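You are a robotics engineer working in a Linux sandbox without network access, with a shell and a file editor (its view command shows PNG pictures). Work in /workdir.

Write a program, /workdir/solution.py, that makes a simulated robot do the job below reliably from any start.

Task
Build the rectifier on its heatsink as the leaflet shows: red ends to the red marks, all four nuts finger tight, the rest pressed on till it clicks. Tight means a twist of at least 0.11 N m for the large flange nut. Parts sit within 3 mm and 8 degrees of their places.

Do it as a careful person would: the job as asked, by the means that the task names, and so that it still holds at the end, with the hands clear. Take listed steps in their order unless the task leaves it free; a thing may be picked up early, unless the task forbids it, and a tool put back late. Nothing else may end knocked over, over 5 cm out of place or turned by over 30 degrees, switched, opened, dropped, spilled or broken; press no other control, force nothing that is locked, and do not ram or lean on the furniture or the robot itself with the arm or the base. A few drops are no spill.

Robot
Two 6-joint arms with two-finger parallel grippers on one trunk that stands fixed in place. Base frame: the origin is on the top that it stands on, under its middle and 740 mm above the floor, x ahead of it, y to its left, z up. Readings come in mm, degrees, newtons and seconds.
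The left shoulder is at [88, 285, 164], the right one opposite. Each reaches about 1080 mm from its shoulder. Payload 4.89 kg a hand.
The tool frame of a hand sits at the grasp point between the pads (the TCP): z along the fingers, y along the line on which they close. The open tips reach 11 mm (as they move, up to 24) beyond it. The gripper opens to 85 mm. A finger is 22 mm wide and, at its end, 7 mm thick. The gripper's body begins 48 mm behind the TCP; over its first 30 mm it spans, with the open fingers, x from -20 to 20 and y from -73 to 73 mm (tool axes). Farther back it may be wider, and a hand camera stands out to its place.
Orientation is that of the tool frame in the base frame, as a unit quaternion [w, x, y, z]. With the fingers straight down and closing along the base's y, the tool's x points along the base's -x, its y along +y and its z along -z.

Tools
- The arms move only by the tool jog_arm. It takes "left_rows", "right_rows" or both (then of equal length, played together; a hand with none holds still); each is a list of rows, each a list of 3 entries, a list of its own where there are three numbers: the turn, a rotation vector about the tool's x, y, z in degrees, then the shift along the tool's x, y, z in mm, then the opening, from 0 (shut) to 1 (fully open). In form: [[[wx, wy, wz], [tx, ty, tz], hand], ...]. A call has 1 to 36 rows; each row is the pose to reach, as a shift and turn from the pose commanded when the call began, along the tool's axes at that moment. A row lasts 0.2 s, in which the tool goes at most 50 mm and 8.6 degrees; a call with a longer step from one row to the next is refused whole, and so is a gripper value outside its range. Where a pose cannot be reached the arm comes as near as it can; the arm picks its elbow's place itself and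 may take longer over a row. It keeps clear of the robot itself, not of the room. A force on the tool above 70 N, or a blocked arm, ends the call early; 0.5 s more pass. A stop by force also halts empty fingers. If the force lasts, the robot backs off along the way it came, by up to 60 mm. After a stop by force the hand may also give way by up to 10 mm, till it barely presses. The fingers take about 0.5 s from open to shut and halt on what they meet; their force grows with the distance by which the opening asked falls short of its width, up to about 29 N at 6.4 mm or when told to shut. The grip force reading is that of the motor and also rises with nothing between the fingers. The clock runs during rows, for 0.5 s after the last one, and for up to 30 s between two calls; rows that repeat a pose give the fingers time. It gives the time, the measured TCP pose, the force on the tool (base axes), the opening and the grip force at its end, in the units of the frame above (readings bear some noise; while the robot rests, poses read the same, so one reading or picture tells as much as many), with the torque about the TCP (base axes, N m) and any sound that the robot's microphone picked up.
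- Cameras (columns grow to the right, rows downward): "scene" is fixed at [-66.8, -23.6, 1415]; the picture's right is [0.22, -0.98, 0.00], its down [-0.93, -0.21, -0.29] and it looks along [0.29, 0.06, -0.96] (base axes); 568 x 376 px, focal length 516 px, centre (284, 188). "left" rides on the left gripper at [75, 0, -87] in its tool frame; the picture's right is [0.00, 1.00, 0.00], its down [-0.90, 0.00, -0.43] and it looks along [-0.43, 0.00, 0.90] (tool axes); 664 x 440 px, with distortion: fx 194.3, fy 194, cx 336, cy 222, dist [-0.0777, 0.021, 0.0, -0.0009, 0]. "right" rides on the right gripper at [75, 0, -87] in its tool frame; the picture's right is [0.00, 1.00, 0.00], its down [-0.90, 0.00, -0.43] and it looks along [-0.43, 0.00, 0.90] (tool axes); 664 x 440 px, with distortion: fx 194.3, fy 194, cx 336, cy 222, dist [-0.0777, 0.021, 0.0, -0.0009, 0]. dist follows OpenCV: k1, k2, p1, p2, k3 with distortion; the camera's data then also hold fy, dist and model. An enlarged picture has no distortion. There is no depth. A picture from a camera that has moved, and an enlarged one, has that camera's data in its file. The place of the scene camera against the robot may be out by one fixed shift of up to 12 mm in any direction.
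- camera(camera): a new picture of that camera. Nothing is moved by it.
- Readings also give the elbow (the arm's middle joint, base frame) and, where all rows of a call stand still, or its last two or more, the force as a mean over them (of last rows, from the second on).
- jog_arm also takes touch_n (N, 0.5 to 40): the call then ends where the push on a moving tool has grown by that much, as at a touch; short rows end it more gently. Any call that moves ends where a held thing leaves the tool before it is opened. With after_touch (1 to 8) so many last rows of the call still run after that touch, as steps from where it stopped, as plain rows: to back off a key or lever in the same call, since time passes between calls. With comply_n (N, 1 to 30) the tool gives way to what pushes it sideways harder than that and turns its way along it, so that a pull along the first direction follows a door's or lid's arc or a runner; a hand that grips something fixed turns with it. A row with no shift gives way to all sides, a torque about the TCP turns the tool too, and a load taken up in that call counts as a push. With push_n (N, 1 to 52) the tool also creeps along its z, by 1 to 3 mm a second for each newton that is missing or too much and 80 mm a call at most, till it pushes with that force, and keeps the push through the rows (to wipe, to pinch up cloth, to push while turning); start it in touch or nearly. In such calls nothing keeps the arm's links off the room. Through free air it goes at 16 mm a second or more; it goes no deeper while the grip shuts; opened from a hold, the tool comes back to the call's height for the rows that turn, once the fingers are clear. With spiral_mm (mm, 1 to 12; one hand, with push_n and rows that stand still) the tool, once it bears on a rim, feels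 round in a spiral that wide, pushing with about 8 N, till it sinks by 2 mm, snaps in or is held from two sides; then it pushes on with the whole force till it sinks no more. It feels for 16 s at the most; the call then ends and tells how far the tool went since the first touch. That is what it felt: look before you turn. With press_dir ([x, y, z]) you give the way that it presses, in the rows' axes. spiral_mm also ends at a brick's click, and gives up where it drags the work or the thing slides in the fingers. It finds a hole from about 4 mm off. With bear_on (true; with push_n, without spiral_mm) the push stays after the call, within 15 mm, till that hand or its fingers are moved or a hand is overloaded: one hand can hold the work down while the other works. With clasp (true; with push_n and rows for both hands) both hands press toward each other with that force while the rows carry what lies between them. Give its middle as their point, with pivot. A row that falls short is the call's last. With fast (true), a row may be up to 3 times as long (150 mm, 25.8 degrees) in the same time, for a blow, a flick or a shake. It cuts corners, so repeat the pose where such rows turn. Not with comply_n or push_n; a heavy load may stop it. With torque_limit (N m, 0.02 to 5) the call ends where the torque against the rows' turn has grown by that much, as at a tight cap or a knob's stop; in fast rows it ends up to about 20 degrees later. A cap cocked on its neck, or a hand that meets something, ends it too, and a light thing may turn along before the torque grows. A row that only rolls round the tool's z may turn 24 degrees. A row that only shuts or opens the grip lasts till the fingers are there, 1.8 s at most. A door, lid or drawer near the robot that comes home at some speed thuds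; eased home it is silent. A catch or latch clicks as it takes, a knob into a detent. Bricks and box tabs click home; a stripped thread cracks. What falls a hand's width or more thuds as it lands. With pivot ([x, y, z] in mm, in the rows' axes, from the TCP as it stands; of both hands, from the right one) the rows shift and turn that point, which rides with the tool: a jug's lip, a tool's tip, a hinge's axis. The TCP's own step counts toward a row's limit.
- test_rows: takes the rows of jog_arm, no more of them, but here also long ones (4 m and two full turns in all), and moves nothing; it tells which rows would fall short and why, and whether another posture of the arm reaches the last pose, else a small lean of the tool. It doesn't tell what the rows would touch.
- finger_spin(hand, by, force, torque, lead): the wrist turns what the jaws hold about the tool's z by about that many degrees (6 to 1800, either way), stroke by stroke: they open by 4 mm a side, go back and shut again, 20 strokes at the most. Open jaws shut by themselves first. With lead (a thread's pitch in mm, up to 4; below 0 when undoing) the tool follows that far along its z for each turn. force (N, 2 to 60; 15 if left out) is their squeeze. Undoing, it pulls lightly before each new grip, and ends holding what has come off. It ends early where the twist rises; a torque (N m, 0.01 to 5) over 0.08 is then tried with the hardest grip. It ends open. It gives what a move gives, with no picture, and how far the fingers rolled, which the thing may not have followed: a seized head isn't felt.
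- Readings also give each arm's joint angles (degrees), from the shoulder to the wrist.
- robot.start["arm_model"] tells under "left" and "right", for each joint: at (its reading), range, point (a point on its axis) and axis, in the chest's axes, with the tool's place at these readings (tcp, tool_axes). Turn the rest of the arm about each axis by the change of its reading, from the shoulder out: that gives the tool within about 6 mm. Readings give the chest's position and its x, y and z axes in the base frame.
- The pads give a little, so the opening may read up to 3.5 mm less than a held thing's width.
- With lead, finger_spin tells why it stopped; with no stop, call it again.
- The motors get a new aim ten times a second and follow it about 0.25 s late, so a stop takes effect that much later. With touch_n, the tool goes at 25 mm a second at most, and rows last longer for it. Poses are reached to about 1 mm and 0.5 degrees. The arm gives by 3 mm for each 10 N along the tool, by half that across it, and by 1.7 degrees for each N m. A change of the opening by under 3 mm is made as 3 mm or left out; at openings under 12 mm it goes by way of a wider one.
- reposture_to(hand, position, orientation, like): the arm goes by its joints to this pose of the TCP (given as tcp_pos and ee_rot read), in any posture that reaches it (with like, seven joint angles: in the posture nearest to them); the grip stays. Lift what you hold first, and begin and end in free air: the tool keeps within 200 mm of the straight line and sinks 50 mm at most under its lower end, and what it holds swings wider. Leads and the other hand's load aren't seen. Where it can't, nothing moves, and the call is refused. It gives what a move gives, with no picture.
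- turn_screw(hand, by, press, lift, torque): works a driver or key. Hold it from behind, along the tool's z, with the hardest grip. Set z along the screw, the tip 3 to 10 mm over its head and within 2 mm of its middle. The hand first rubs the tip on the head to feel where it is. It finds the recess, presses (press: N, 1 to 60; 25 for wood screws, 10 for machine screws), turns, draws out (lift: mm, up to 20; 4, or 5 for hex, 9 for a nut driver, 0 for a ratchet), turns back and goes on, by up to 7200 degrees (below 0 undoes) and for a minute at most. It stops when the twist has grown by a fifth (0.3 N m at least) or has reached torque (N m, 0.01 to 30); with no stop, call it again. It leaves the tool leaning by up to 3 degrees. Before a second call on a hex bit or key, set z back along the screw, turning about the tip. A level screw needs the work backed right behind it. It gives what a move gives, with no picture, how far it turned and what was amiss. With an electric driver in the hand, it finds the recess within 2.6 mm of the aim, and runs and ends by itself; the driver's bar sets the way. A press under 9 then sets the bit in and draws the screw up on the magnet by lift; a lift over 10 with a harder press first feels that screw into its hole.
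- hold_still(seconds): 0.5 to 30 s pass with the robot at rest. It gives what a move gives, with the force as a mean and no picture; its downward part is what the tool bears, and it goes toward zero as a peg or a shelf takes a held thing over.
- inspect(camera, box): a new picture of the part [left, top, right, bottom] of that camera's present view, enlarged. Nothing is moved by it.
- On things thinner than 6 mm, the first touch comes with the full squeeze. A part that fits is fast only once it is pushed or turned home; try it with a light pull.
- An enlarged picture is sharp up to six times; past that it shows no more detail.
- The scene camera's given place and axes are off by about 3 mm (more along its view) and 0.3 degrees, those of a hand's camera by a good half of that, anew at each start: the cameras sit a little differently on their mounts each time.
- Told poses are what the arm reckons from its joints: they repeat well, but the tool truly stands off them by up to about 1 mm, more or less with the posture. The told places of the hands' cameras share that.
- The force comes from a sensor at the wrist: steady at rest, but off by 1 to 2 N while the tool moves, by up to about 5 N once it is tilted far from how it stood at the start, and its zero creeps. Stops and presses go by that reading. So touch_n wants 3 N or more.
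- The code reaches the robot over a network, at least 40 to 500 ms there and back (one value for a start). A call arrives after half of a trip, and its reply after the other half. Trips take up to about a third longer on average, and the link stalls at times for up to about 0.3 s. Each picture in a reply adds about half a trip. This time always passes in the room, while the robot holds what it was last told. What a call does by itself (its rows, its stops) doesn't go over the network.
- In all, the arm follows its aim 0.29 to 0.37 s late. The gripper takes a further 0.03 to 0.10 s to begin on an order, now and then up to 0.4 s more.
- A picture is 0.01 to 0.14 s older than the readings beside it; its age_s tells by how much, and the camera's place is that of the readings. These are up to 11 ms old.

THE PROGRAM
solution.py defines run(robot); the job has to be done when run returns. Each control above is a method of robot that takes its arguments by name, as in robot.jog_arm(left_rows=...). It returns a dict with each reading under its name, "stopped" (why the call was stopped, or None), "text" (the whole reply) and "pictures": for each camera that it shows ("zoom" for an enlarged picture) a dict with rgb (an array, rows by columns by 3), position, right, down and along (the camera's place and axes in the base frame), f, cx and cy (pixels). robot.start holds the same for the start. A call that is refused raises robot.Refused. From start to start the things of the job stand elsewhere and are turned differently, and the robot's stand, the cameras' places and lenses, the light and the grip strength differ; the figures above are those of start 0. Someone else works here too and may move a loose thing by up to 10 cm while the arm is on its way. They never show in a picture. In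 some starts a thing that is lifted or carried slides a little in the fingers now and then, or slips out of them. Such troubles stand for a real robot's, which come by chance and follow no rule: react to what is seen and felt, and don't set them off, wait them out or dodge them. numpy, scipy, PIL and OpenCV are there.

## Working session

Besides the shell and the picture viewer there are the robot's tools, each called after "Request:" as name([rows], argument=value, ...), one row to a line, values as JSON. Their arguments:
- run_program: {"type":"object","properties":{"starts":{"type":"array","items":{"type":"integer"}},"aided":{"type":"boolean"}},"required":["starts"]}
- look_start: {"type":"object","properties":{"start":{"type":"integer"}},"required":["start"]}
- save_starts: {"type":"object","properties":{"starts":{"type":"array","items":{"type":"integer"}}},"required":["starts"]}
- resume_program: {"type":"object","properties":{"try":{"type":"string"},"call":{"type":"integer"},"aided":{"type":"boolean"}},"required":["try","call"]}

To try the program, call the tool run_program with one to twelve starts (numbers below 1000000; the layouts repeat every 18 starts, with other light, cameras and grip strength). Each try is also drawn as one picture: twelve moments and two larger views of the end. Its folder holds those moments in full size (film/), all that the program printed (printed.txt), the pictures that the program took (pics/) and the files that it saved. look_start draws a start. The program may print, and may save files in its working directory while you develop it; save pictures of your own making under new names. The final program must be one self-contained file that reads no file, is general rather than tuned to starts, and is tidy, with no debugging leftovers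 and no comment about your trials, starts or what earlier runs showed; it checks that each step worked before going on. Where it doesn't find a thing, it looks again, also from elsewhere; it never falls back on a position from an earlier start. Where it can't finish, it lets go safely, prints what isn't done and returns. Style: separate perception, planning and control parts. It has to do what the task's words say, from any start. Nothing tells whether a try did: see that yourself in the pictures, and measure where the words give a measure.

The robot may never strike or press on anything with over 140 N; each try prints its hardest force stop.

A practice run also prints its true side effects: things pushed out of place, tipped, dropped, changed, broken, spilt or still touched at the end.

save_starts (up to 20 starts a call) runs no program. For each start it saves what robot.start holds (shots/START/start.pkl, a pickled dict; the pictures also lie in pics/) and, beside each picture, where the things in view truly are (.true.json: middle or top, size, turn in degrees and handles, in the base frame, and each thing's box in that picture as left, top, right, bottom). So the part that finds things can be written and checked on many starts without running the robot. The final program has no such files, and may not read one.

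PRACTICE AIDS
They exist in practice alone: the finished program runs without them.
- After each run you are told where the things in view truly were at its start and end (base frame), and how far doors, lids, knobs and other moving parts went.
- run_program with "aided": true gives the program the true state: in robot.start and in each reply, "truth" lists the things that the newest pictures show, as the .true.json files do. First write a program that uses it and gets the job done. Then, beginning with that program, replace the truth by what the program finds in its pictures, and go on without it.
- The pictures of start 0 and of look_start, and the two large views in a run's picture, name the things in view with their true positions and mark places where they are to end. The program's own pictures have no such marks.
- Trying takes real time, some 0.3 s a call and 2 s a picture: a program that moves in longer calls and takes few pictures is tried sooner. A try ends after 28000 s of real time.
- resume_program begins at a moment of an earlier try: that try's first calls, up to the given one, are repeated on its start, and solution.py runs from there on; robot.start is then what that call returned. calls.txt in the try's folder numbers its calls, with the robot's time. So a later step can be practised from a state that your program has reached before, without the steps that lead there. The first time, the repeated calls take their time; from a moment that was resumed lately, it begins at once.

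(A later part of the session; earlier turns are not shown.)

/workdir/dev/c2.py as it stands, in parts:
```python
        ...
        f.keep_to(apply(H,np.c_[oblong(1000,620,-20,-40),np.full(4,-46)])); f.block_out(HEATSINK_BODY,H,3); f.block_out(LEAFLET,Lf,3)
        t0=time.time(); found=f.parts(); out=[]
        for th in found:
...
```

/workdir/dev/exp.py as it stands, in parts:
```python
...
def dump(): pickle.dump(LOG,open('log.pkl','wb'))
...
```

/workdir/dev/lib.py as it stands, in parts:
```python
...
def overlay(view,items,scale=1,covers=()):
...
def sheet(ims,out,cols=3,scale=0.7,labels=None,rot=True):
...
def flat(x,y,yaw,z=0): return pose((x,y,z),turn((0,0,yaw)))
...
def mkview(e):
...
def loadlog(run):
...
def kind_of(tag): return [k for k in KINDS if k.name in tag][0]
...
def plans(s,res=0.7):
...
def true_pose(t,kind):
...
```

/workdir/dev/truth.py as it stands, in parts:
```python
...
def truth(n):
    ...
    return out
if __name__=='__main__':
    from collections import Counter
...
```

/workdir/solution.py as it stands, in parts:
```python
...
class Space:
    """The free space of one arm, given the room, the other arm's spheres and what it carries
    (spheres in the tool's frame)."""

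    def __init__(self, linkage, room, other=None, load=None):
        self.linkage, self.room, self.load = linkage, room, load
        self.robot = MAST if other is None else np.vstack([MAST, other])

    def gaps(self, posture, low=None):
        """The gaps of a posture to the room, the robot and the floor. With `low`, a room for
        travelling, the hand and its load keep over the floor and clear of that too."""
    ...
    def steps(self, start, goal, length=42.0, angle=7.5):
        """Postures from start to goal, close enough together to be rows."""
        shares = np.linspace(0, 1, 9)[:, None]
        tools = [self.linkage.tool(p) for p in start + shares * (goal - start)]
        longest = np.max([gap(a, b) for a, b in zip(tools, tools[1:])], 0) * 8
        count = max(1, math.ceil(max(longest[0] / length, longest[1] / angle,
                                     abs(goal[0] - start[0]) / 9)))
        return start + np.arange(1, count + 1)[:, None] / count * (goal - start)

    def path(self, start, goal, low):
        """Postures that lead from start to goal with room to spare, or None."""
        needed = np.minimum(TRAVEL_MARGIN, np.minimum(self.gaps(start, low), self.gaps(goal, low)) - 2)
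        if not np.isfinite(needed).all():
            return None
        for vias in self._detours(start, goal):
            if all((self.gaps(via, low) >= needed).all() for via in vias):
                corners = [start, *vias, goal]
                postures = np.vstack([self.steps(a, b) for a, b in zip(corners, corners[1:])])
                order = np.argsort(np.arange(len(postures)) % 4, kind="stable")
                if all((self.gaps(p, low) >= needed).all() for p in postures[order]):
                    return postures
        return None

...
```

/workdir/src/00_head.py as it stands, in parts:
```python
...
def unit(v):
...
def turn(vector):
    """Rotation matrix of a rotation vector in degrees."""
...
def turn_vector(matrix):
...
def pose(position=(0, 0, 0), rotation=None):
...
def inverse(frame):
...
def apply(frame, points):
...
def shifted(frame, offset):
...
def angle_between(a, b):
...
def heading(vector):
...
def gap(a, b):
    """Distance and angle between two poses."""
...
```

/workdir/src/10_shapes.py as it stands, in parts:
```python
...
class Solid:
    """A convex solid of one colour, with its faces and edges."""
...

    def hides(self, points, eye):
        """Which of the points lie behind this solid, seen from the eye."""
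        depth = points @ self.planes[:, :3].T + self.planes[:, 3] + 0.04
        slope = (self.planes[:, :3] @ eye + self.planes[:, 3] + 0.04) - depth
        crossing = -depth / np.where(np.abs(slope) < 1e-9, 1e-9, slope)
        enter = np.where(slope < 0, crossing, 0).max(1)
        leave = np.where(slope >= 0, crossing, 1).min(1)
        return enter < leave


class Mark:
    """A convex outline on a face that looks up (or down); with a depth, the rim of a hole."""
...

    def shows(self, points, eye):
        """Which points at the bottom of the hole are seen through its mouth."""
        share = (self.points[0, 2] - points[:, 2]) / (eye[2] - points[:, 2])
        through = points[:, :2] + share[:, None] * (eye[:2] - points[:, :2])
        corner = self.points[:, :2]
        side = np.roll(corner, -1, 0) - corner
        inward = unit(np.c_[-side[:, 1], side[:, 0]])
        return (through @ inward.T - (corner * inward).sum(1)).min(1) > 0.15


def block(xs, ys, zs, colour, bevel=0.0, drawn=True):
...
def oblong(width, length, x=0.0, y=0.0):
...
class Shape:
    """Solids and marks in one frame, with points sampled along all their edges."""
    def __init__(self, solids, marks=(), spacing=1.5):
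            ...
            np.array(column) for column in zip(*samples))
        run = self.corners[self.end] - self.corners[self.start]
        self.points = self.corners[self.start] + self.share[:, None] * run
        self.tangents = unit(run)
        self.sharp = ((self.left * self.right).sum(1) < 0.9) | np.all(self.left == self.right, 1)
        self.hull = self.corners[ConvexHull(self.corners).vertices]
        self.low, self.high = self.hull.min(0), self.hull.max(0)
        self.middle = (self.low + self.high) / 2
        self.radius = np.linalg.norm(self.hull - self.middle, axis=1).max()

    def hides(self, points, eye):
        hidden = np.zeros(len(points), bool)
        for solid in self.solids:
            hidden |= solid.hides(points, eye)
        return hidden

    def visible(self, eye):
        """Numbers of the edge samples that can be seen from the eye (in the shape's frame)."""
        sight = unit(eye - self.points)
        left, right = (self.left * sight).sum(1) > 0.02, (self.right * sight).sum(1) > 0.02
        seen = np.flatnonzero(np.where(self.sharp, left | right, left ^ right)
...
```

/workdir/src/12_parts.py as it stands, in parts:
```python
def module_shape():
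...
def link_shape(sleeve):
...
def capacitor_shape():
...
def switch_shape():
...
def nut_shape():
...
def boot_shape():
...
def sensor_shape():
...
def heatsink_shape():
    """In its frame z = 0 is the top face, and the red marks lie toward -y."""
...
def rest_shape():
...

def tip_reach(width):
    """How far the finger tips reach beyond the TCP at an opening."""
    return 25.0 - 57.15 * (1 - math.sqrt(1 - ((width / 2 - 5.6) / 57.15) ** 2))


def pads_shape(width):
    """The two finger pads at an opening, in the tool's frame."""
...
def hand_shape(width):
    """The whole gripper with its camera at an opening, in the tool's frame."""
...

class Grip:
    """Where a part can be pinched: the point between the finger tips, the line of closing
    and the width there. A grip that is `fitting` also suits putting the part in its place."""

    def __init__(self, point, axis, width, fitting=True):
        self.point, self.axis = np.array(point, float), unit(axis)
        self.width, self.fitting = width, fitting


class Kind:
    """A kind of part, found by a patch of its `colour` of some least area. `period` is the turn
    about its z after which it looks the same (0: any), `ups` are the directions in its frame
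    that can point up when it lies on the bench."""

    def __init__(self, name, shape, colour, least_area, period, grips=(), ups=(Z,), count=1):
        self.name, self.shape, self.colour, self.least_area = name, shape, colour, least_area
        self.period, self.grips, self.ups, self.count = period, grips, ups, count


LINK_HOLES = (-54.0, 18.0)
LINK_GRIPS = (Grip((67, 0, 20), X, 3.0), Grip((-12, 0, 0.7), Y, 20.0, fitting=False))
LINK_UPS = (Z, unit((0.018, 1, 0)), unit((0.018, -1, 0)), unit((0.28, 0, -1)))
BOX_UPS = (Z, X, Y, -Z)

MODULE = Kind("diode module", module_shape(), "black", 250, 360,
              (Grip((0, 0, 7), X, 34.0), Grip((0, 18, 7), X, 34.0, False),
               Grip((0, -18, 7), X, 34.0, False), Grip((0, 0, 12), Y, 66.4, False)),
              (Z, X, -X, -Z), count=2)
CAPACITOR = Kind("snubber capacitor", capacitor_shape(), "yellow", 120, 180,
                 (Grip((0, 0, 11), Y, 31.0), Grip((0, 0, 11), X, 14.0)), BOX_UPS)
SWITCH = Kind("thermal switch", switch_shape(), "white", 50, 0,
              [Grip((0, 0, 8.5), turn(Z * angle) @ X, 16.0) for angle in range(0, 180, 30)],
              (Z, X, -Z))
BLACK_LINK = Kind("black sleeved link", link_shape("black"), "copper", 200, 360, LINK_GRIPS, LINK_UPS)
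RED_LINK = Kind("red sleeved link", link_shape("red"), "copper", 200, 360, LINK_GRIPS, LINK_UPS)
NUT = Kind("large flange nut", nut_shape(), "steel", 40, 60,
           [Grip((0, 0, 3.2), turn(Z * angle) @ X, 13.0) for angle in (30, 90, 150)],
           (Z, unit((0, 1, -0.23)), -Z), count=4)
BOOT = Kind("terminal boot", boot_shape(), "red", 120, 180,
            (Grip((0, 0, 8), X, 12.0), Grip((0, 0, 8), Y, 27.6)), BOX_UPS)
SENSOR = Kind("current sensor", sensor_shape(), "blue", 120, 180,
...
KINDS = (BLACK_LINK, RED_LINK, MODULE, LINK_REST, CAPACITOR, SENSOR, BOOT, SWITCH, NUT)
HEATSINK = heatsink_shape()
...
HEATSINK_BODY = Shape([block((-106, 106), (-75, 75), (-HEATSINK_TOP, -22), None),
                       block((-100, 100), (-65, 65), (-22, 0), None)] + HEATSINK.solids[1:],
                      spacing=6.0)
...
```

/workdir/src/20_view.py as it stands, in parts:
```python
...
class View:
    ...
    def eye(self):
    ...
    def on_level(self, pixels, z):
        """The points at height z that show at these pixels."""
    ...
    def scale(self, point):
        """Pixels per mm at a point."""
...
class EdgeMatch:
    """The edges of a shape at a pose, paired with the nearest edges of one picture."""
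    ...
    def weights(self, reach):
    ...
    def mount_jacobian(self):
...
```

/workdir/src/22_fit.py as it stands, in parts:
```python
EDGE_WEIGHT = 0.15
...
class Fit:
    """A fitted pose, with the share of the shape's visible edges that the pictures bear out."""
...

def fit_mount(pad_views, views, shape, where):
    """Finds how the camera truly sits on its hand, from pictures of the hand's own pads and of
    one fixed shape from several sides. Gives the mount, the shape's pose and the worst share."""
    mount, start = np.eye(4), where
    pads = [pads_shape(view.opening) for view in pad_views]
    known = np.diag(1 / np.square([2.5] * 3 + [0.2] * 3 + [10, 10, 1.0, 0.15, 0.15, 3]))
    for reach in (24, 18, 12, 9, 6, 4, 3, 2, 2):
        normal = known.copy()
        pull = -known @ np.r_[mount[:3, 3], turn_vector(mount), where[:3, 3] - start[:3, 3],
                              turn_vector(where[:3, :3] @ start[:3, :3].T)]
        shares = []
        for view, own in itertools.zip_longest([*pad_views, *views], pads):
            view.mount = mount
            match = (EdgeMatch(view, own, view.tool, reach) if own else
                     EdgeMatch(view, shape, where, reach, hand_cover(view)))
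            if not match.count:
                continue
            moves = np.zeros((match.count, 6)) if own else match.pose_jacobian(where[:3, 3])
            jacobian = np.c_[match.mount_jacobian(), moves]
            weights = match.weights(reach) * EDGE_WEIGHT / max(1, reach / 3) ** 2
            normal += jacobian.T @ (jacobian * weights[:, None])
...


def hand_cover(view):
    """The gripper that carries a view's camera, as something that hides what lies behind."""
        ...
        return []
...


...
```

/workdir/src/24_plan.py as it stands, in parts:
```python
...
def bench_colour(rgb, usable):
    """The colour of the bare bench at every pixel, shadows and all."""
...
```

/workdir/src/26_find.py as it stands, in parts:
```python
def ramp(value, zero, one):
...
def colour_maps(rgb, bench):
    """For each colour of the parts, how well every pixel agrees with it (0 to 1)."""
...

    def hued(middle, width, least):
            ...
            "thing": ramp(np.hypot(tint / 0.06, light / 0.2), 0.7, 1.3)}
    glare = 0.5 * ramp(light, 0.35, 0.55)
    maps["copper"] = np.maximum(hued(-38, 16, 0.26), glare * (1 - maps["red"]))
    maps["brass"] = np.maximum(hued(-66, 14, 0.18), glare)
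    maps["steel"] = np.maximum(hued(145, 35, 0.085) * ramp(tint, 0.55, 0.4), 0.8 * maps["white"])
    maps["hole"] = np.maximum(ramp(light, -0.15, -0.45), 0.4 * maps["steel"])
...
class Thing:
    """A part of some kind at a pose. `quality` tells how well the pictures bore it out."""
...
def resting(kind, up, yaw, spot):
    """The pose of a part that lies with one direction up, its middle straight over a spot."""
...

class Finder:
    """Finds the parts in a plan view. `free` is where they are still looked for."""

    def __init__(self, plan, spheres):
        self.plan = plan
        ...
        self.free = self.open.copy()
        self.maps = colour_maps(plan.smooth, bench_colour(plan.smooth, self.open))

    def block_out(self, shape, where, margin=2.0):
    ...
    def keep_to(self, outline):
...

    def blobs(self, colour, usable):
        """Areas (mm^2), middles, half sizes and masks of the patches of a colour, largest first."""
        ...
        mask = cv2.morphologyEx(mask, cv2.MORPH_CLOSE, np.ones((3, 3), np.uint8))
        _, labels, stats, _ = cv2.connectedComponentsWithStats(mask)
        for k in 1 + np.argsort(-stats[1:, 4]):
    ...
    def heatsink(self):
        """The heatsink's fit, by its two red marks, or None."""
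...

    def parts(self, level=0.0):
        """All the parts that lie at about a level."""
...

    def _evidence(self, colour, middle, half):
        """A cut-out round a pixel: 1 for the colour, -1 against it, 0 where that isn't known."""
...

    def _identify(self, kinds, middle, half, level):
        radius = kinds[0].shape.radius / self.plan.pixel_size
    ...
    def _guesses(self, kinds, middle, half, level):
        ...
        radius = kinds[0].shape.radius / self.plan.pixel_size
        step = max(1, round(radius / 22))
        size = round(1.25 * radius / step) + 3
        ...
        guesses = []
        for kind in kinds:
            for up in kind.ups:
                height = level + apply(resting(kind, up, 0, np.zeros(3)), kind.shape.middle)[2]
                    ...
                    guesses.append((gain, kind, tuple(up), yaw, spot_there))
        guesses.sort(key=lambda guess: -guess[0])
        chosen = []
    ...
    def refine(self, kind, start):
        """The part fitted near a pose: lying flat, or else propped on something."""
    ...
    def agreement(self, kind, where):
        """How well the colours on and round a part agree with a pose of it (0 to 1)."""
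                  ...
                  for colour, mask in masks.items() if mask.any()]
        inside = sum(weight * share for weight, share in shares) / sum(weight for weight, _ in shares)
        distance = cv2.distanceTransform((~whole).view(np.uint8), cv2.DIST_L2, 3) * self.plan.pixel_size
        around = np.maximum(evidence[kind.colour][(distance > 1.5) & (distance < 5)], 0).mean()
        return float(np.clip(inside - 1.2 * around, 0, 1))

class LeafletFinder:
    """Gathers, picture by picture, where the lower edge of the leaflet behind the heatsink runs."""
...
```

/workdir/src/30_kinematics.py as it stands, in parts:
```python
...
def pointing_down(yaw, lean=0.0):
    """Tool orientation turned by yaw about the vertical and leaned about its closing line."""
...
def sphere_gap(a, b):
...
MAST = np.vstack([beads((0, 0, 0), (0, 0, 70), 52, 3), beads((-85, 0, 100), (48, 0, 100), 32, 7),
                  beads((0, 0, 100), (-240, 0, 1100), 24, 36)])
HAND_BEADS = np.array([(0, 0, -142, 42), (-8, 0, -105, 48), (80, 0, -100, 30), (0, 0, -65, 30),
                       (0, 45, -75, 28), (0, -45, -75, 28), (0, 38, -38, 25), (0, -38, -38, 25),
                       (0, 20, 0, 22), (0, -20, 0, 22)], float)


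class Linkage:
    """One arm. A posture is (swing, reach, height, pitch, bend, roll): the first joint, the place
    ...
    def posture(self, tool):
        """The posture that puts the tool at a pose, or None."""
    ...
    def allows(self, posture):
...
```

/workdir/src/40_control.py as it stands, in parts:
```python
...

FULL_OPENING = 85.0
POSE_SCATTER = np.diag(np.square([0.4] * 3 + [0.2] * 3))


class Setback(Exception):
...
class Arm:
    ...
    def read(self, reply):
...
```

View /workdir/v/a.png

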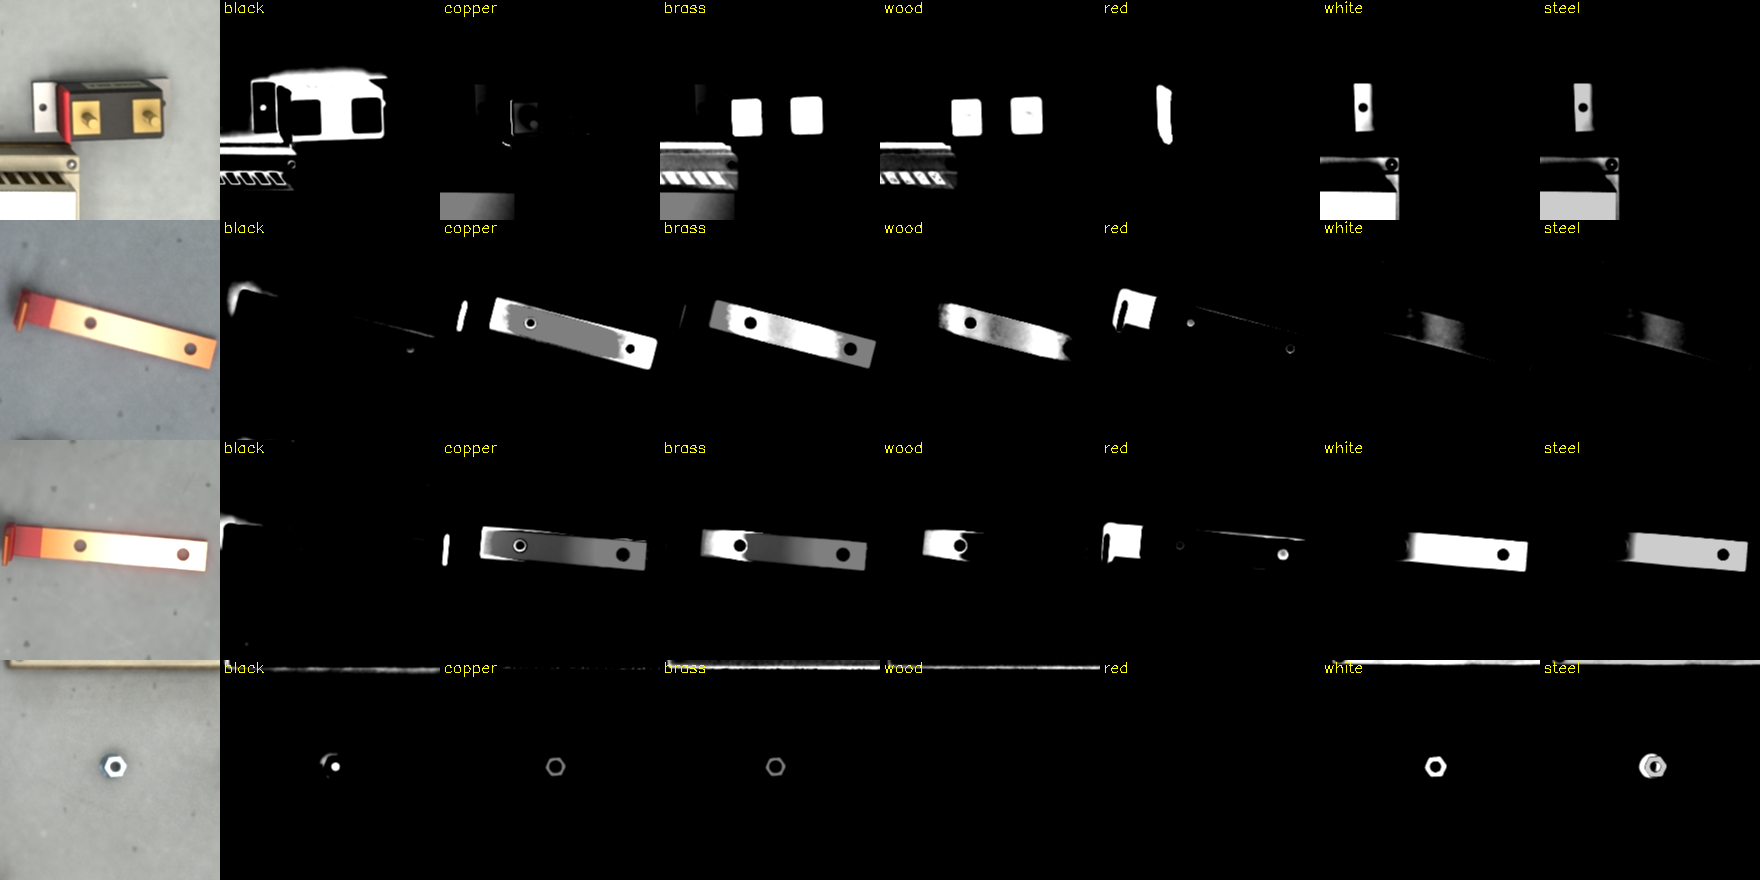

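```bash
cd /workdir && python3 - <<'E'
import re
def sub(path,old,new):
    s=open(path).read(); assert s.count(old)==1,(path,old,s.count(old)); open(path,'w').write(s.replace(old,new))
p='src/26_find.py'
sub(p,'''    glare = 0.5 * ramp(light, 0.35, 0.55)
    maps["copper"] = np.maximum(hued(-38, 16, 0.26), glare * (1 - maps["red"]))
    maps["brass"] = np.maximum(hued(-66, 14, 0.18), glare)
''','''    glare = (np.maximum(0.5 * ramp(light, 0.35, 0.55), 0.8 * ramp(rgb[..., 0], 225, 245))
             * (1 - np.maximum(maps["red"], maps["yellow"])))
    maps["copper"] = np.maximum(hued(-38, 16, 0.26), glare)
    maps["brass"] = np.maximum(hued(-66, 14, 0.18), glare)
''')
s=open(p).read()
a=s.index('    def parts(self, level=0.0):'); b=s.index('    def _evidence(')
s=s[:a]+'''    def parts(self, kinds=KINDS, tumbled=(), level=0.0):
        """The parts of these kinds that lie at about a level. Those of a tumbled kind may lie
        any way up. Clear finds come first, doubtful ones share out what is left."""
        found, doubtful = [], []
        for colour, rivals in itertools.groupby(kinds, lambda kind: kind.colour):
            rivals, untried = list(rivals), np.ones_like(self.free)
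            lies = [(kind, up) for kind in rivals for up in kind.ups
                    if up is Z or kind in tumbled or kind.unsteady]
            for _ in range(12):
                area, middle, half, mask = next(self.blobs(colour, self.free & untried), (0,) * 4)
                if area < rivals[0].least_area:
                    break
                thing = self.identify(lies, middle, half, level)
                if thing and thing.quality > CLEAR_FIND:
                    found.append(thing)
                    self.block_out(thing.kind.shape, thing.pose)
                else:
                    doubtful += [thing] if thing else []
                    untried &= ~mask()
        for thing in sorted(doubtful, key=lambda thing: -thing.quality * thing.kind.shape.radius ** 0.1):
            if self.agreement(thing.kind, thing.pose) > 0.3:
                found.append(thing)
                self.block_out(thing.kind.shape, thing.pose)
        return found

'''+s[b:]
a=s.index('    def _identify('); b=s.index('        step = max(1, round(radius / 22))')
s=s[:a]+'''    def identify(self, lies, middle, half, level):
        """The part that best explains a patch round a pixel, given as (kind, up) what it may be."""
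        radius = lies[0][0].shape.radius / self.plan.pixel_size
        if half > 3 * radius:
            return None
        things = [self.refine(kind, where) for kind, where in self._guesses(lies, middle, half, level)]
        best = max(things, key=lambda thing: thing.quality + 0.06 * (thing.pose[2, 2] > 0.9))
        return best if best.quality > LEAST_FIND else None

    def _guesses(self, lies, middle, half, level):
        """The few resting poses that explain the colours round a pixel best."""
        radius = lies[0][0].shape.radius / self.plan.pixel_size
'''+s[b:]
a=s.index('        for kind in kinds:\n            for up in kind.ups:'); b=s.index('        guesses.sort(')
body=s[a:b].split('\n')[2:]
s=s[:a]+'        for kind, up in lies:\n'+'\n'.join(l[4:] for l in body)+s[b:]
s=s.replace('class Finder:','CLEAR_FIND, LEAST_FIND = 0.75, 0.5\n\n\nclass Finder:')
s=s.replace("np.clip(inside - 1.2 * around, 0, 1)","np.clip(inside - (0.5 if kind.colour == \"black\" else 1.2) * around, 0, 1)")
s=s.replace('''        inside = sum(weight * share for weight, share in shares) / sum(weight for weight, _ in shares)
''','''        weights, shares = np.array(shares).T
        inside = np.exp(np.average(np.log(0.1 + 0.9 * shares), weights=weights))
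''')
open(p,'w').write(s)
p='src/12_parts.py'
sub(p,'''        self.period, self.grips, self.ups, self.count = period, grips, ups, count
''','''        self.period, self.grips, self.ups, self.count = period, grips, ups, count
        self.unsteady = colour == "copper"
''')
E
sed -i 's/found=f.parts(); out/found=f.parts(); out/' dev/c2.py
(python3 dev/c2.py $(seq 36 44) > /tmp/a.txt & python3 dev/c2.py $(seq 45 53) > /tmp/b.txt; wait); cat /tmp/a.txt /tmp/b.txt | grep -v '^==' | cut -c1-330
```

```text
   2.0s modul:0.83 capac:0.75 senso:0.79 boot:0.87 nut:0.90!!(d1 y-13 t0/0 @[423.  72.   6.]) nut:0.91 nut:0.89!!(d0 y-16 t0/0 @[ 409. -212.    6.]) nut:0.88 switc:0.67  
   4.3s black:0.80 modul:0.89 link:0.78 nut:0.85!!(d1 y-15 t0/0 @[422.  72.   5.]) nut:0.85!!(d1 y-6 t0/0 @[112. 136.   5.]) red:0.71 modul:0.71  
   2.4s black:0.86 modul:0.85 capac:0.83 senso:0.87 boot:0.93 nut:0.89!!(d2 y-10 t0/0 @[307. 173.   5.]) nut:0.90 nut:0.89!!(d3 y6 t0/0 @[ 381. -269.    5.]) nut:0.80 switc:0.68  
   7.8s black:0.87 red:0.82 modul:0.77 modul:0.75 link:0.93 nut:0.85!!(d1 y-27 t0/0 @[307. 172.   5.])  
   1.8s black:0.77 modul:0.84 capac:0.84 senso:0.84 boot:0.85 nut:0.91!!(d1 y7 t0/0 @[315. 195.   5.]) nut:0.88 nut:0.90 nut:0.77!!(d1 y-9 t0/0 @[ 266. -117.    5.]) switc:0.74  
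   6.6s black:0.86 red:0.88 modul:0.84 link:0.90 capac:0.76 nut:0.87!!(d3 y-9 t0/0 @[316. 192.   5.]) modul:0.66  
   3.0s red:0.79 modul:0.85 link:0.90 capac:0.81 senso:0.81 boot:0.89 nut:0.88 nut:0.87!!(d3 y18 t0/0 @[475. -82.   5.]) nut:0.83!!(d3 y-7 t0/0 @[ 286. -313.    6.]) nut:0.88 modul:0.75!!(d3 y1 t4/0 @[110. 233.  18.]) switc:0.71  
   5.4s red:0.84 black:0.86 modul:0.82 link:0.94  
   1.6s modul:0.84 capac:0.76 senso:0.86 boot:0.89 nut:0.88!!(d0 y13 t0/0 @[416.  68.   5.]) nut:0.88 nut:0.82 switc:0.74  
   3.5s black:0.88 red:0.82 modul:0.82 link:0.95 capac:0.82 boot:0.86 nut:0.88!!(d3 y17 t0/0 @[419.  68.   6.]) nut:0.86!!(d3 y15 t0/0 @[346.  39.   6.]) nut:0.82 nut:0.89 modul:0.68 switc:0.70  
   1.9s red:0.87 senso:0.88 boot:0.90 nut:0.90 nut:0.87 nut:0.91!!(d169 y25 t0/0 @[91. 66.  5.]) nut:0.80!!(d2 y-10 t0/0 @[243. -11.   5.]) capac:0.74 switc:0.70  
   3.4s red:0.87 black:0.81 modul:0.95 modul:0.87 link:0.95 senso:0.84 nut:0.91!!(d2 y-6 t0/0 @[483. -38.   6.]) nut:0.93 nut:0.86 nut:0.90!!(d169 y19 t0/0 @[91. 67.  6.])  
   3.4s modul:0.77 modul:0.80 link:0.91 capac:0.86 senso:0.83 boot:0.87 nut:0.86!!(d1 y-15 t0/0 @[ 485. -167.    5.]) nut:0.79 nut:0.90!!(d3 y13 t0/0 @[152. -58.   5.]) red:0.72 switc:0.62 nut:0.61!!(d2 y-10 t0/0 @[ 223. -128.    5.])  
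   3.6s black:0.83 red:0.87 link:0.92 nut:0.86  
   1.7s red:0.90 modul:0.84 capac:0.78 senso:0.84 boot:0.88 switc:0.75 nut:0.88 nut:0.92 nut:0.89 nut:0.94!!(d2 y13 t0/0 @[ 132. -142.    6.])  
   4.1s black:0.83 modul:0.82 modul:0.89 link:0.91 senso:0.82 nut:0.79 switc:0.56!!(d10 y-0 t0/0 @[100. -54.  10.])  
   0.7s capac:0.83 boot:0.85 nut:0.88 nut:0.89 nut:0.80!!(d2 y-17 t0/0 @[275.  13.   5.]) switc:0.71  
   3.7s black:0.77!!(d5 y-0 t0/0 @[501. 629.  21.]) red:0.82 modul:0.87 modul:0.85!!(d5 y0 t0/0 @[451. 295.  18.]) link:0.92 capac:0.83!!(d6 y-0 t0/0 @[442. 113.  13.]) boot:0.89!!(d6 y-1 t0/0 @[415. 178.  14.]) nut:0.87!!(d6 y3 t0/0 @[279.   6.   6.]) nut:0.82 nut:0.86 nut:0.89!!(d3 y6 t0/0 @[273. 515.   5.]) senso:0.73 switc:0
   0.4s capac:0.80 nut:0.91!!(d4 y-6 t0/0 @[ 62. 220.   5.]) nut:0.76!!(d5 y-2 t0/0 @[-18. 121.   5.]) switc:0.72 nut:0.72!!(d3 y19 t0/0 @[199. -64.   5.])  
   4.0s black:0.82 red:0.86 modul:0.84 modul:0.89 link:0.85!!(d28 y-2 t2/0 @[332. 507.  -1.]) capac:0.83 boot:0.86 nut:0.87!!(d2 y-19 t0/0 @[392. 356.   5.]) switc:0.73 MISS [('link rest', [360, 510])]
   1.3s modul:0.78 capac:0.79 senso:0.83 boot:0.93 nut:0.84 nut:0.86!!(d2 y-6 t0/0 @[ 450. -105.    5.]) nut:0.88 nut:0.80 switc:0.68  
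   4.4s black:0.82 red:0.77 modul:0.84 link:0.86 MISS [('diode module', [414.0, 164.0])]
   2.9s red:0.88!!(d5 y0 t0/0 @[261. 218.  21.]) modul:0.82 modul:0.92 link:0.91 capac:0.87 senso:0.84 boot:0.89 nut:0.89 nut:0.90 nut:0.88 nut:0.82 black:0.74!!(d5 y1 t90/0 @[525. 237.  11.]) switc:0.73  
   9.3s red:0.78 black:0.78 link:0.90 senso:0.83 modul:0.73  
   1.7s red:0.81 modul:0.83 senso:0.80 boot:0.91 nut:0.91!!(d3 y-6 t0/0 @[195. 128.   5.]) nut:0.89 nut:0.83 capac:0.72 switc:0.70  
   5.1s red:0.84 black:0.87 modul:0.83 modul:0.80 link:0.89 capac:0.85 nut:0.90!!(d5 y-8 t0/0 @[331. -56.   5.]) nut:0.88 switc:0.67!!(d5 y-0 t0/0 @[380. -21.  10.])  
   3.1s black:0.82 modul:0.82 modul:0.87 link:0.91!!(d5 y1 t1/0 @[357. 214.   1.]) capac:0.83 senso:0.83 boot:0.95 nut:0.87!!(d4 y26 t0/0 @[ 436. -212.    5.]) nut:0.81!!(d3 y17 t0/0 @[ 241. -361.    5.]) nut:0.87 nut:0.90!!(d1 y-7 t0/0 @[  26. -223.    5.]) switc:0.73  
   4.4s red:0.83 black:0.79 modul:0.77 link:0.92 nut:0.88  
   3.4s red:0.89 modul:0.88 modul:0.92 link:0.90 capac:0.82 senso:0.86 boot:0.92 nut:0.89 nut:0.88 nut:0.90 switc:0.71  
   4.1s black:0.85 red:0.76 modul:0.86 link:0.94 senso:0.90  
   1.8s red:0.89 capac:0.76 senso:0.87 boot:0.94 nut:0.92!!(d2 y-22 t0/0 @[51. 89.  5.]) nut:0.80!!(d1 y-25 t0/0 @[238.  21.   5.]) nut:0.89 nut:0.90 switc:0.73  
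   4.1s red:0.86 black:0.82 modul:0.88 link:0.88 capac:0.79 boot:0.81 nut:0.89!!(d4 y-12 t0/0 @[111. -17.   5.]) nut:0.80!!(d4 y-8 t0/0 @[242.  20.   6.]) nut:0.82 switc:0.66  
   1.1s modul:0.88 capac:0.84 senso:0.85 boot:0.92 nut:0.89!!(d1 y-16 t0/0 @[ 379. -194.    5.]) nut:0.85 nut:0.91!!(d1 y15 t0/0 @[176. -29.   5.]) nut:0.88 switc:0.73  
   4.0s red:0.76 black:0.83 modul:0.82 modul:0.90 capac:0.82 boot:0.85 nut:0.90 link:0.74  
   1.9s capac:0.87 senso:0.86 boot:0.89 nut:0.92 nut:0.82 nut:0.82 nut:0.78!!(d4 y-22 t0/0 @[252. -96.   5.]) modul:0.74!!(d6 y0 t0/0 @[237. 251.  18.]) switc:0.74!!(d6 y0 t0/0 @[417. 115.  10.])  
   7.7s red:0.84 black:0.83 modul:0.76 link:0.84 nut:0.82 modul:0.60 switc:0.67  
```

```bash
cd /workdir && python3 - <<'E'
exec(open('/workdir/dev/lib.py').read())
st=pickle.load(open('/workdir/shots/0/start.pkl','rb'))
LK={s:Linkage(st['arm_model'][s],np.array(st['chest position'])) for s in ('left','right')}
def spheres(PP): return np.vstack([MAST]+[np.vstack(LK[s].spheres(LK[s].posture(p.tool))[:3]) for s,p in zip(('right','left'),PP)])
PP=plans(46); f=Finder(PP[1],spheres(PP)); H=f.heatsink().pose; f.block_out(HEATSINK_BODY,H,3)
print([t for t in truth(46) if 'module' in t['name']])
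for k,(area,middle,half,mask) in zip(range(14),f.blobs('black',f.free)):
    print(round(area),f.plan.on_level(middle,15),half)
    if np.linalg.norm(f.plan.on_level(middle,15)[:2]-(414,164))<60:
        for kind,w in f._guesses([(MODULE,Z)],middle,half,0):
            t=f.refine(kind,w); print('   ',w[:3,3],heading(w[:3,0]),t.pose[:3,3],heading(t.pose[:3,0]),t.quality,f.agreement(kind,t.pose))
E
```

```text
[{'name': 'diode module', 'centre': [414.0, 164.0, 18.0], 'size': [34.0, 94.0, 36.0], 'yaw': -88.0, 'tilt': 0, 'foot_top_z': [0.0, 37.0], 'box': [228, 158, 252, 193]}, {'name': 'diode module', 'centre': [390.0, 432.0, 18.0], 'size': [34.0, 94.0, 36.0], 'yaw': -88.0, 'tilt': 0, 'foot_top_z': [0.0, 37.0], 'box': [132, 138, 158, 171]}]
8497 [366.04 660.14  15.  ] 285.0
3230 [342.31  66.91  15.  ] 184.0
1762 [ 94.85 671.67  15.  ] 71.0
1701 [387.06 435.05  15.  ] 59.5
845 [534.18 193.02  15.  ] 95.0
559 [517.91  16.06  15.  ] 108.5
433 [357.91 354.37  15.  ] 23.5
349 [330.11 384.88  15.  ] 72.5
223 [290.11 299.46  15.  ] 30.5
175 [350.45 293.36  15.  ] 26.5
106 [-12.95 145.56  15.  ] 12.0
99 [102.99 475.73  15.  ] 26.0
95 [521.98 578.11  15.  ] 15.5
36 [-14.3  692.69  15.  ] 36.5
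```

```bash
cd /workdir && grep -n "w=" runs/014_start1/printed.txt | head -6 | cut -c1-150; python3 - <<'E'
exec(open('/workdir/dev/lib.py').read())
def pads_only(views,rs=0.2):
    mount=np.eye(4); known=np.diag(1/np.square([2.5]*3+[rs]*3))
    for reach in (24,18,12,9,6,4,3,2,2):
        N=known.copy(); b=-known@np.r_[mount[:3,3],turn_vector(mount)]; sh=[]
        for v in views:
            v.mount=mount; m=EdgeMatch(v,pads_shape(v.opening),v.tool,reach); J=m.mount_jacobian(); w=m.weights(reach)*EDGE_WEIGHT/max(1,reach/3)**2
            N+=J.T@(J*w[:,None]); b+=J.T@(w*m.offset); sh.append(round(Fit(None,[m],None).share,2))
        x=np.linalg.solve(N,b); mount=mount@pose(x[:3],turn(x[3:]))
    return mount,sh
ims=[]
for r in (7,8,9,10,11,13):
    try: L=loadlog(r)
    except Exception as e: continue
    for side in ('left','right'):
        P=[mkview(e) for e in L if e.get('tag')=='pads' and e['arm']==side]; S=[mkview(e) for e in L if e.get('tag')=='sink' and e['arm']==side]
        if not P: continue
        m,H,sh=fit_mount(P,S,HEATSINK,flat(315,25,-90,46))
        def at_tip(m):
            v=P[0]; tip=apply(v.tool,(0,0,25)); return apply(inverse(v.tool)@v.told@m@inverse(v.told),tip)-(0,0,25)
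        print(r,side,[round(v.opening,1) for v in P],'full',at_tip(m),turn_vector(m),np.round(sh,2))
        for sel in (P,P[:1],P[1:]):
            m2,sh=pads_only(sel); print('       pads',at_tip(m2),turn_vector(m2),sh)
        m2,sh=pads_only(P)
        if r in (11,13): ims+=[overlay(v,[(pads_shape(v.opening),v.tool)]) for v in P]
sheet(ims,'a.png',cols=2,scale=1)
E
```

```text
2:[235.0] down p=[385.6 363.4  45.4] F=[-0.1  0.2  0.6] T=[-0.02 -0.01 -0.01] w=16.8 g=0.0 stop=
3:[236.4] shut p=[385.6 363.4  45.4] F=[ 0.3 -0.1  0.9] T=[ 0.03 -0.01 -0.03] w=2.8 g=23.3 stop=
4:[238.2] lift p=[385.1 363.5 145.1] F=[ 0.5  0.5 -1.5] T=[-0.06  0.11 -0.02] w=2.8 g=23.3 stop=
6:[244.1] above p=[295.5 -59.3 132. ] F=[-0.1  0.5 -0.5] T=[-0.1  -0.02 -0.01] w=2.8 g=23.3 stop=
8:[249.0] touch p=[295.2 -59.7 117. ] F=[-0.7 -1.1  2.4] T=[ 0.16 -0.06  0.01] w=2.8 g=23.1 stop=
11:[250.9] open p=[295.3 -59.5 114.8] F=[ 0.2 -0.1  0.3] T=[0.01 0.03 0.  ] w=14.7 g=0.1 stop=
13 left [33.6, 68.9] full [ 1.84 -0.67 -0.68] [ 0.03 -0.06  0.08] [0.8  0.85 0.85 0.95 0.94]
       pads [ 1.84 -0.67 -0.68] [-0.   -0.05  0.08] [np.float64(0.81), np.float64(0.85)]
       pads [ 1.68 -0.68 -0.14] [ 0.06 -0.06  0.13] [np.float64(0.9)]
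       pads [ 1.97 -0.61 -0.89] [ 0.03 -0.04  0.14] [np.float64(0.89)]
13 right [34.3, 68.2] full [-1.56 -0.94 -1.13] [ 0.21 -0.12 -0.27] [0.79 0.49 0.88 0.93 0.95]
       pads [-1.69 -0.88 -1.1 ] [-0.02  0.05 -0.27] [np.float64(0.8), np.float64(0.51)]
       pads [-1.77 -0.95 -1.06] [ 0.05 -0.13  0.1 ] [np.float64(0.92)]
       pads [-1.49 -0.63 -0.95] [ 0.04 -0.1   0.1 ] [np.float64(0.93)]
```

View /workdir/v/a.png

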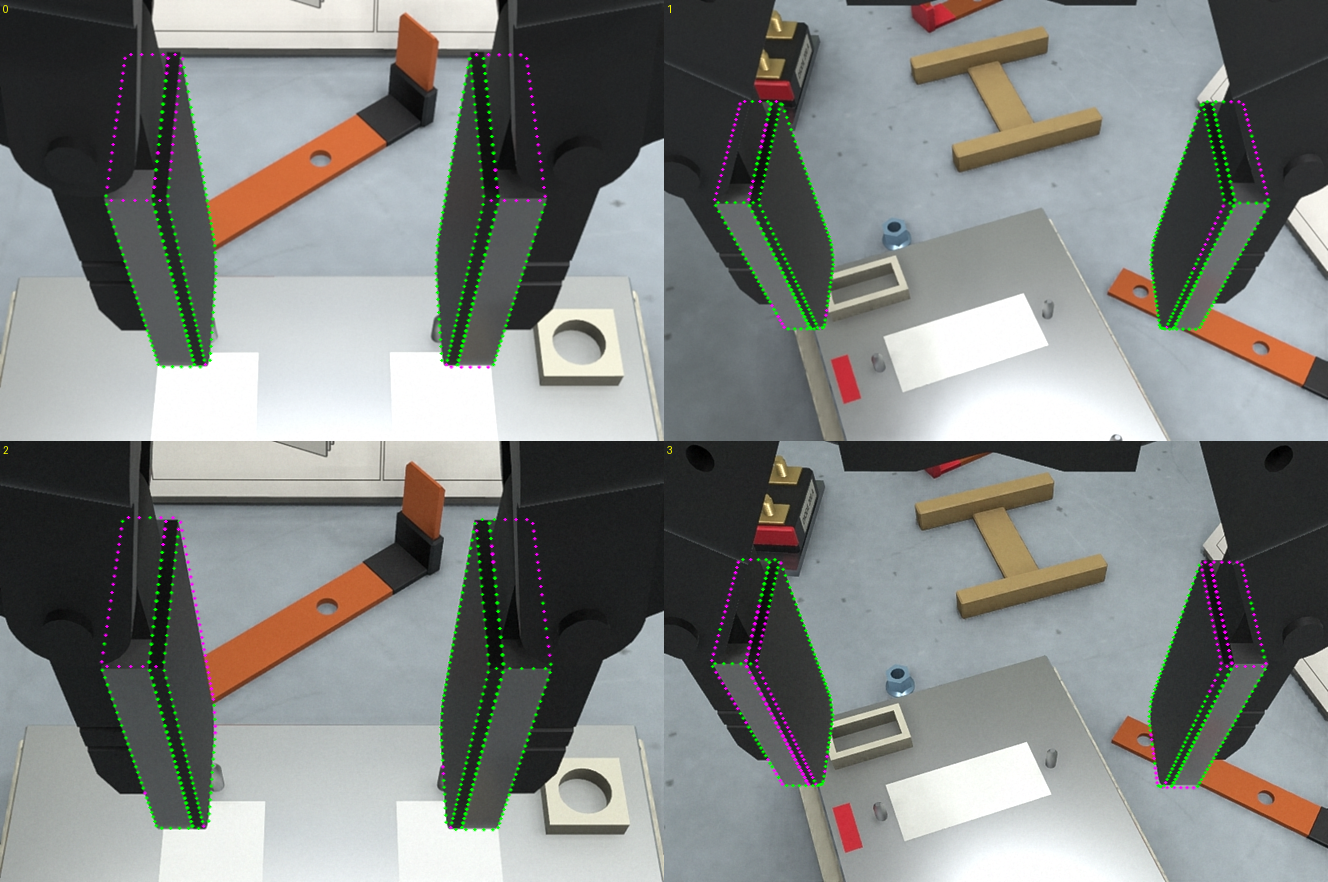

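```bash
cd /workdir && cp -r src /tmp/src_v1 && python3 - <<'E'
def sub(path,old,new):
    s=open(path).read(); assert s.count(old)==1,(path,old,s.count(old)); open(path,'w').write(s.replace(old,new))
# ---- shapes
p='src/10_shapes.py'
sub(p,'''    def hides(self, points, eye):
        """Which of the points lie behind this solid''','''    def placed(self, frame):
        return Solid(apply(frame, self.points), self.colour, self.drawn)

    def hides(self, points, eye):
        """Which of the points lie behind this solid''')
sub(p,'''    def shows(self, points, eye):''','''    def placed(self, frame):
        points = apply(frame, self.points)
        return Mark(points[:, :2], points[0, 2], self.colour, self.depth, self.normal[2])

    def shows(self, points, eye):''')
sub(p,'''        self.radius = np.linalg.norm(self.hull - self.middle, axis=1).max()
''','''        self.radius = np.linalg.norm(self.hull - self.middle, axis=1).max()
        self.planes = np.vstack([solid.planes for solid in self.solids])
        self.firsts = np.cumsum([0] + [len(solid.planes) for solid in self.solids[:-1]])

    def distance(self, points, far):
        """About how near the nearest of the points comes (below 0: inside), at most `far`."""
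        points = points[((points > self.low - far) & (points < self.high + far)).all(1)]
        if not len(points):
            return far
        heights = points @ self.planes[:, :3].T + self.planes[:, 3]
        return min(far, np.maximum.reduceat(heights, self.firsts, axis=1).min())
''')
s=open(p).read().rstrip()+'''


def shape_gap(first, first_pose, second, second_pose, far=10.0):
    """The distance between two shapes, at most `far`."""
    between = inverse(first_pose) @ second_pose
    if np.linalg.norm(apply(between, second.middle) - first.middle) > first.radius + second.radius + far:
        return far
    return min(first.distance(apply(between, second.points), far),
               second.distance(apply(inverse(between), first.points), far))


'''
open(p,'w').write(s)
# ---- parts
p='src/12_parts.py'
s=open(p).read()
a=s.index('class Grip:')
s=s[:a]+'''class Grip:
    """Where a part can be pinched: the line of closing, the width there, and the patch for the
    pads to cover, given by its middle, half its length and half its height."""

    def __init__(self, axis, width, middle, half_length, half_height):
        self.axis, self.width, self.middle = unit(axis), width, np.array(middle, float)
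        steps = np.linspace(-1, 1, 7)
        self.patch = self.middle + np.array([a * half_length * np.cross(Z, self.axis) + b * half_height * Z
                                             for a in steps for b in steps])


def round_grips(width, height, half_height):
    return [Grip(turn(Z * angle) @ X, width, (0, 0, height), 0, half_height) for angle in range(0, 180, 30)]


class Kind:
    """A kind of part, found by a patch of its `colour` of some least area and width. `period` is
    the turn about its z after which it looks the same (0: any), `ups` are the directions in its
    frame that can point up when it lies on the bench. The best grips come first."""

    def __init__(self, name, shape, colour, least_patch, period, grips=(), ups=(Z,), count=1):
        self.name, self.shape, self.colour, self.period = name, shape, colour, period
        self.least_area, self.least_width = least_patch
        self.grips, self.ups, self.count = grips, ups, count
        self.round = period < 90
        self.unsteady = colour == "copper"


LINK_HOLES = (-54.0, 18.0)
LINK_GRIPS = (Grip(X, 3.0, (67, 0, 30), 8, 10), Grip(Y, 24.0, (67, 0, 10), 3, 7))
LINK_UPS = (Z, unit((0.018, 1, 0)), unit((0.018, -1, 0)), unit((0.28, 0, -1)))
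BOX_UPS = (Z, X, Y, -Z)

MODULE = Kind("diode module", module_shape(), "black", (200, 4), 360,
              [Grip(X, 34.0, (0, y, 15), 8, 8) for y in (0, 16, -16)] + [Grip(Y, 66.4, (0, 0, 17), 8, 6)],
              (Z, X, -X, -Z), count=2)
CAPACITOR = Kind("snubber capacitor", capacitor_shape(), "yellow", (120, 0), 180,
                 (Grip(Y, 31.0, (0, 0, 17.5), 5, 6.5), Grip(X, 14.0, (0, 0, 17.5), 8, 6.5)), BOX_UPS)
SWITCH = Kind("thermal switch", switch_shape(), "white", (50, 0), 0, round_grips(16.0, 13.2, 4.5),
              (Z, X, -Z))
BLACK_LINK, RED_LINK = (Kind(sleeve + " sleeved link", link_shape(sleeve), "copper", (200, 0), 360,
                             LINK_GRIPS, LINK_UPS) for sleeve in ("black", "red"))
NUT = Kind("large flange nut", nut_shape(), "steel", (40, 0), 60, round_grips(15.0, 7.2, 3.6),
           (Z, unit((0, 1, -0.23)), -Z), count=4)
BOOT = Kind("terminal boot", boot_shape(), "red", (120, 0), 180,
            (Grip(Y, 27.6, (0, 0, 16), 5, 8), Grip(X, 12.0, (0, 0, 16), 8, 8)), BOX_UPS)
SENSOR = Kind("current sensor", sensor_shape(), "blue", (120, 0), 180,
              (Grip(Y, 38.0, (0, 0, 8.5), 8, 6), Grip(X, 22.0, (0, 0, 8.5), 8, 6)), BOX_UPS)
LINK_REST = Kind("link rest", rest_shape(), "wood", (500, 0), 180)
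KINDS = (BLACK_LINK, RED_LINK, MODULE, LINK_REST, CAPACITOR, SENSOR, BOOT, SWITCH, NUT)

HEATSINK = heatsink_shape()
HEATSINK_TOP = 46.0
HEATSINK_BODY = Shape([block((-106, 106), (-75, 75), (-HEATSINK_TOP, -22), None),
                       block((-100, 100), (-65, 65), (-22, 0), None)] + HEATSINK.solids[1:],
                      spacing=6.0)
LEAFLET_WIDTH = 420.0
LEAFLET = Shape([Solid([(x * LEAFLET_WIDTH / 2, y, z) for x in (-1, 1)
                        for y, z in ((0, 0), (153, 265), (193, 0))], None)], spacing=20.0)
PAD_TOP, LINK_THICKNESS, COLLAR_TOP, STUD_TOP, PITCH = 25.8, 3.0, 18.0, 36.5, 1.25


class Step:
    """One part to fit: its place in the heatsink's frame, how it is made fast there, and how far
    above that place it first meets the work. `press` is the height of the face to press on."""

    def __init__(self, name, kind, place, fastening, entry, press=None):
        self.name, self.kind, self.place = name, kind, place
        self.fastening, self.entry, self.press = fastening, entry, press


RED_PLACE, BLACK_PLACE = pose((18, -20, PAD_TOP)), pose((-18, 20, PAD_TOP), turn(Z * 180))
ON_TAB, NUT_SEAT = pose((67, 0, COLLAR_TOP)), PAD_TOP + LINK_THICKNESS
STEPS = (Step("first diode module", MODULE, pose((36, 0, 0)), "click", 11.0, 25.0),
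         Step("second diode module", MODULE, pose((-36, 0, 0)), "click", 11.0, 25.0),
         Step("snubber capacitor", CAPACITOR, pose((-78, -36, 0)), "click", 8.0, 25.8),
         Step("thermal switch", SWITCH, pose((78, 35, 0)), "click", 6.0, 19.3),
         Step("red link", RED_LINK, RED_PLACE, "lay", STUD_TOP - PAD_TOP),
         Step("black link", BLACK_LINK, BLACK_PLACE, "lay", STUD_TOP - PAD_TOP),
         *(Step(f"nut {number}", NUT, pose((x, y, NUT_SEAT)), "screw", STUD_TOP - NUT_SEAT)
           for number, (x, y) in enumerate(((36, -20), (-36, 20), (-36, -20), (36, 20)), 1)),
         Step("terminal boot", BOOT, RED_PLACE @ ON_TAB, "click", 24.3, 27.5),
         Step("current sensor", SENSOR, BLACK_PLACE @ ON_TAB, "click", 24.3, 15.0))


@functools.lru_cache(maxsize=None)
def assembly_shape(count):
    """The heatsink with the parts of the first steps, but for the nuts, whose turn is unknown."""
    solids, marks = list(HEATSINK.solids), list(HEATSINK.marks)
    for step in STEPS[:count]:
        if step.kind is not NUT:
            solids += [solid.placed(step.place) for solid in step.kind.shape.solids]
            marks += [mark.placed(step.place) for mark in step.kind.shape.marks]
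    return Shape(solids, marks, 2.0)


'''
open(p,'w').write(s)
# ---- fit: calibration from the pads alone
p='src/22_fit.py'
s=open(p).read()
a=s.index('def fit_mount('); b=s.index('def hand_cover(')
s=s[:a]+'''def fit_mount(view):
    """How the camera truly sits on its hand, from a picture of the hand's own pads: the shift
    and turn, and the share of the pads' edges that bear it out."""
    pads, mount = pads_shape(view.opening), np.zeros(6)
    known = np.diag(1 / np.square([2.5] * 3 + [0.1] * 3))
    for reach in (24, 18, 12, 9, 6, 4, 3, 2, 2):
        view.mount = pose(mount[:3], turn(mount[3:]))
        match = EdgeMatch(view, pads, view.tool, reach)
        jacobian = match.mount_jacobian()
        weights = match.weights(reach) * EDGE_WEIGHT / max(1, reach / 3) ** 2
        mount = mount + np.linalg.solve(known + jacobian.T @ (jacobian * weights[:, None]),
                                        jacobian.T @ (weights * match.offset) - known @ mount)
    return mount, Fit(view.tool, [match], None).share


def reaches_for(view, point, distance):
    """Falling widths of search, in pixels, that find edges up to a distance in mm away."""
    widest = max(distance * view.scale(point), 4.0)
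    return (*np.geomspace(widest, 2, math.ceil(math.log(widest / 2, 1.45)) + 1), 2)


'''+s[b:]
open(p,'w').write(s)
p='src/26_find.py'
sub(p,'''    def blobs(self, colour, usable):''','''    def blobs(self, colour, usable, least_width=0):''')
sub(p,'''        _, labels, stats, _ = cv2.connectedComponentsWithStats(mask)''','''        size = round(least_width / self.plan.pixel_size / 2) * 2 + 1
        mask = cv2.morphologyEx(mask, cv2.MORPH_OPEN, np.ones((size, size), np.uint8))
        _, labels, stats, _ = cv2.connectedComponentsWithStats(mask)''')
sub(p,'''                area, middle, half, mask = next(self.blobs(colour, self.free & untried), (0,) * 4)
''','''                blobs = self.blobs(colour, self.free & untried, rivals[0].least_width)
                area, middle, half, mask = next(blobs, (0,) * 4)
''')
sub(p,'''        self.maps = colour_maps(plan.smooth, bench_colour(plan.smooth, self.open))
''','''        for shape, where in fixtures:
            self.block_out(shape, where, 3.0)
        self.maps = colour_maps(plan.smooth, bench_colour(plan.smooth, self.free))
''')
sub(p,"def __init__(self, plan, spheres):","def __init__(self, plan, spheres, fixtures=()):")
E
for f in src/*.py; do python3 - "$f" <<'E'
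import sys
s=open(sys.argv[1]).read().rstrip()+'\n\n\n'; open(sys.argv[1],'w').write(s)
E
done
cat > src/28_bench.py <<'E'
class Bench:
    """What is known of the work place: the heatsink, the leaflet, the loose things, how many
    steps are done, and how often each cell of the bench has been looked at."""

    def __init__(self, heatsink):
        self.heatsink = heatsink
        self.leaflet_finder, self.leaflet = LeafletFinder(heatsink), None
        self.loose, self.refuted, self.tumbled, self.done = [], [], set(), 0
        x, y = np.meshgrid(np.arange(-600, 521, 20.0), np.arange(-360, 401, 20.0))
        outside = (np.abs(x) > 112) | (np.abs(y) > 82)
        self.cells = apply(heatsink, np.c_[x[outside], y[outside], np.full(outside.sum(), -HEATSINK_TOP)])
        self.odds = np.where((np.abs(x + 10) < 450) & (y > -300) & (y < 240), 1.0, 0.05)[outside]
        self.looks = np.zeros(len(self.cells))

    @property
    def outline(self):
        """The part of the bench that belongs to this job."""
        return apply(self.heatsink, np.c_[oblong(1260, 790, -115, 25), np.full(4, -HEATSINK_TOP)])

    def place(self, step):
        return self.heatsink @ step.place

    def fitted(self):
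        return [(step.kind.shape, self.place(step)) for step in STEPS[:self.done]]

    def fixtures(self):
        """The things that stay where they are, as (shape, pose)."""
        leaflet = [] if self.leaflet is None else [(LEAFLET, self.leaflet)]
        return [(HEATSINK_BODY, self.heatsink), *self.fitted(), *leaflet]

    def left(self, kind):
        """How many things of a kind are still loose."""
        return kind.count - sum(step.kind is kind for step in STEPS[:self.done])

    def known(self, kind):
        """The likeliest finds of a kind, no more than there can be."""
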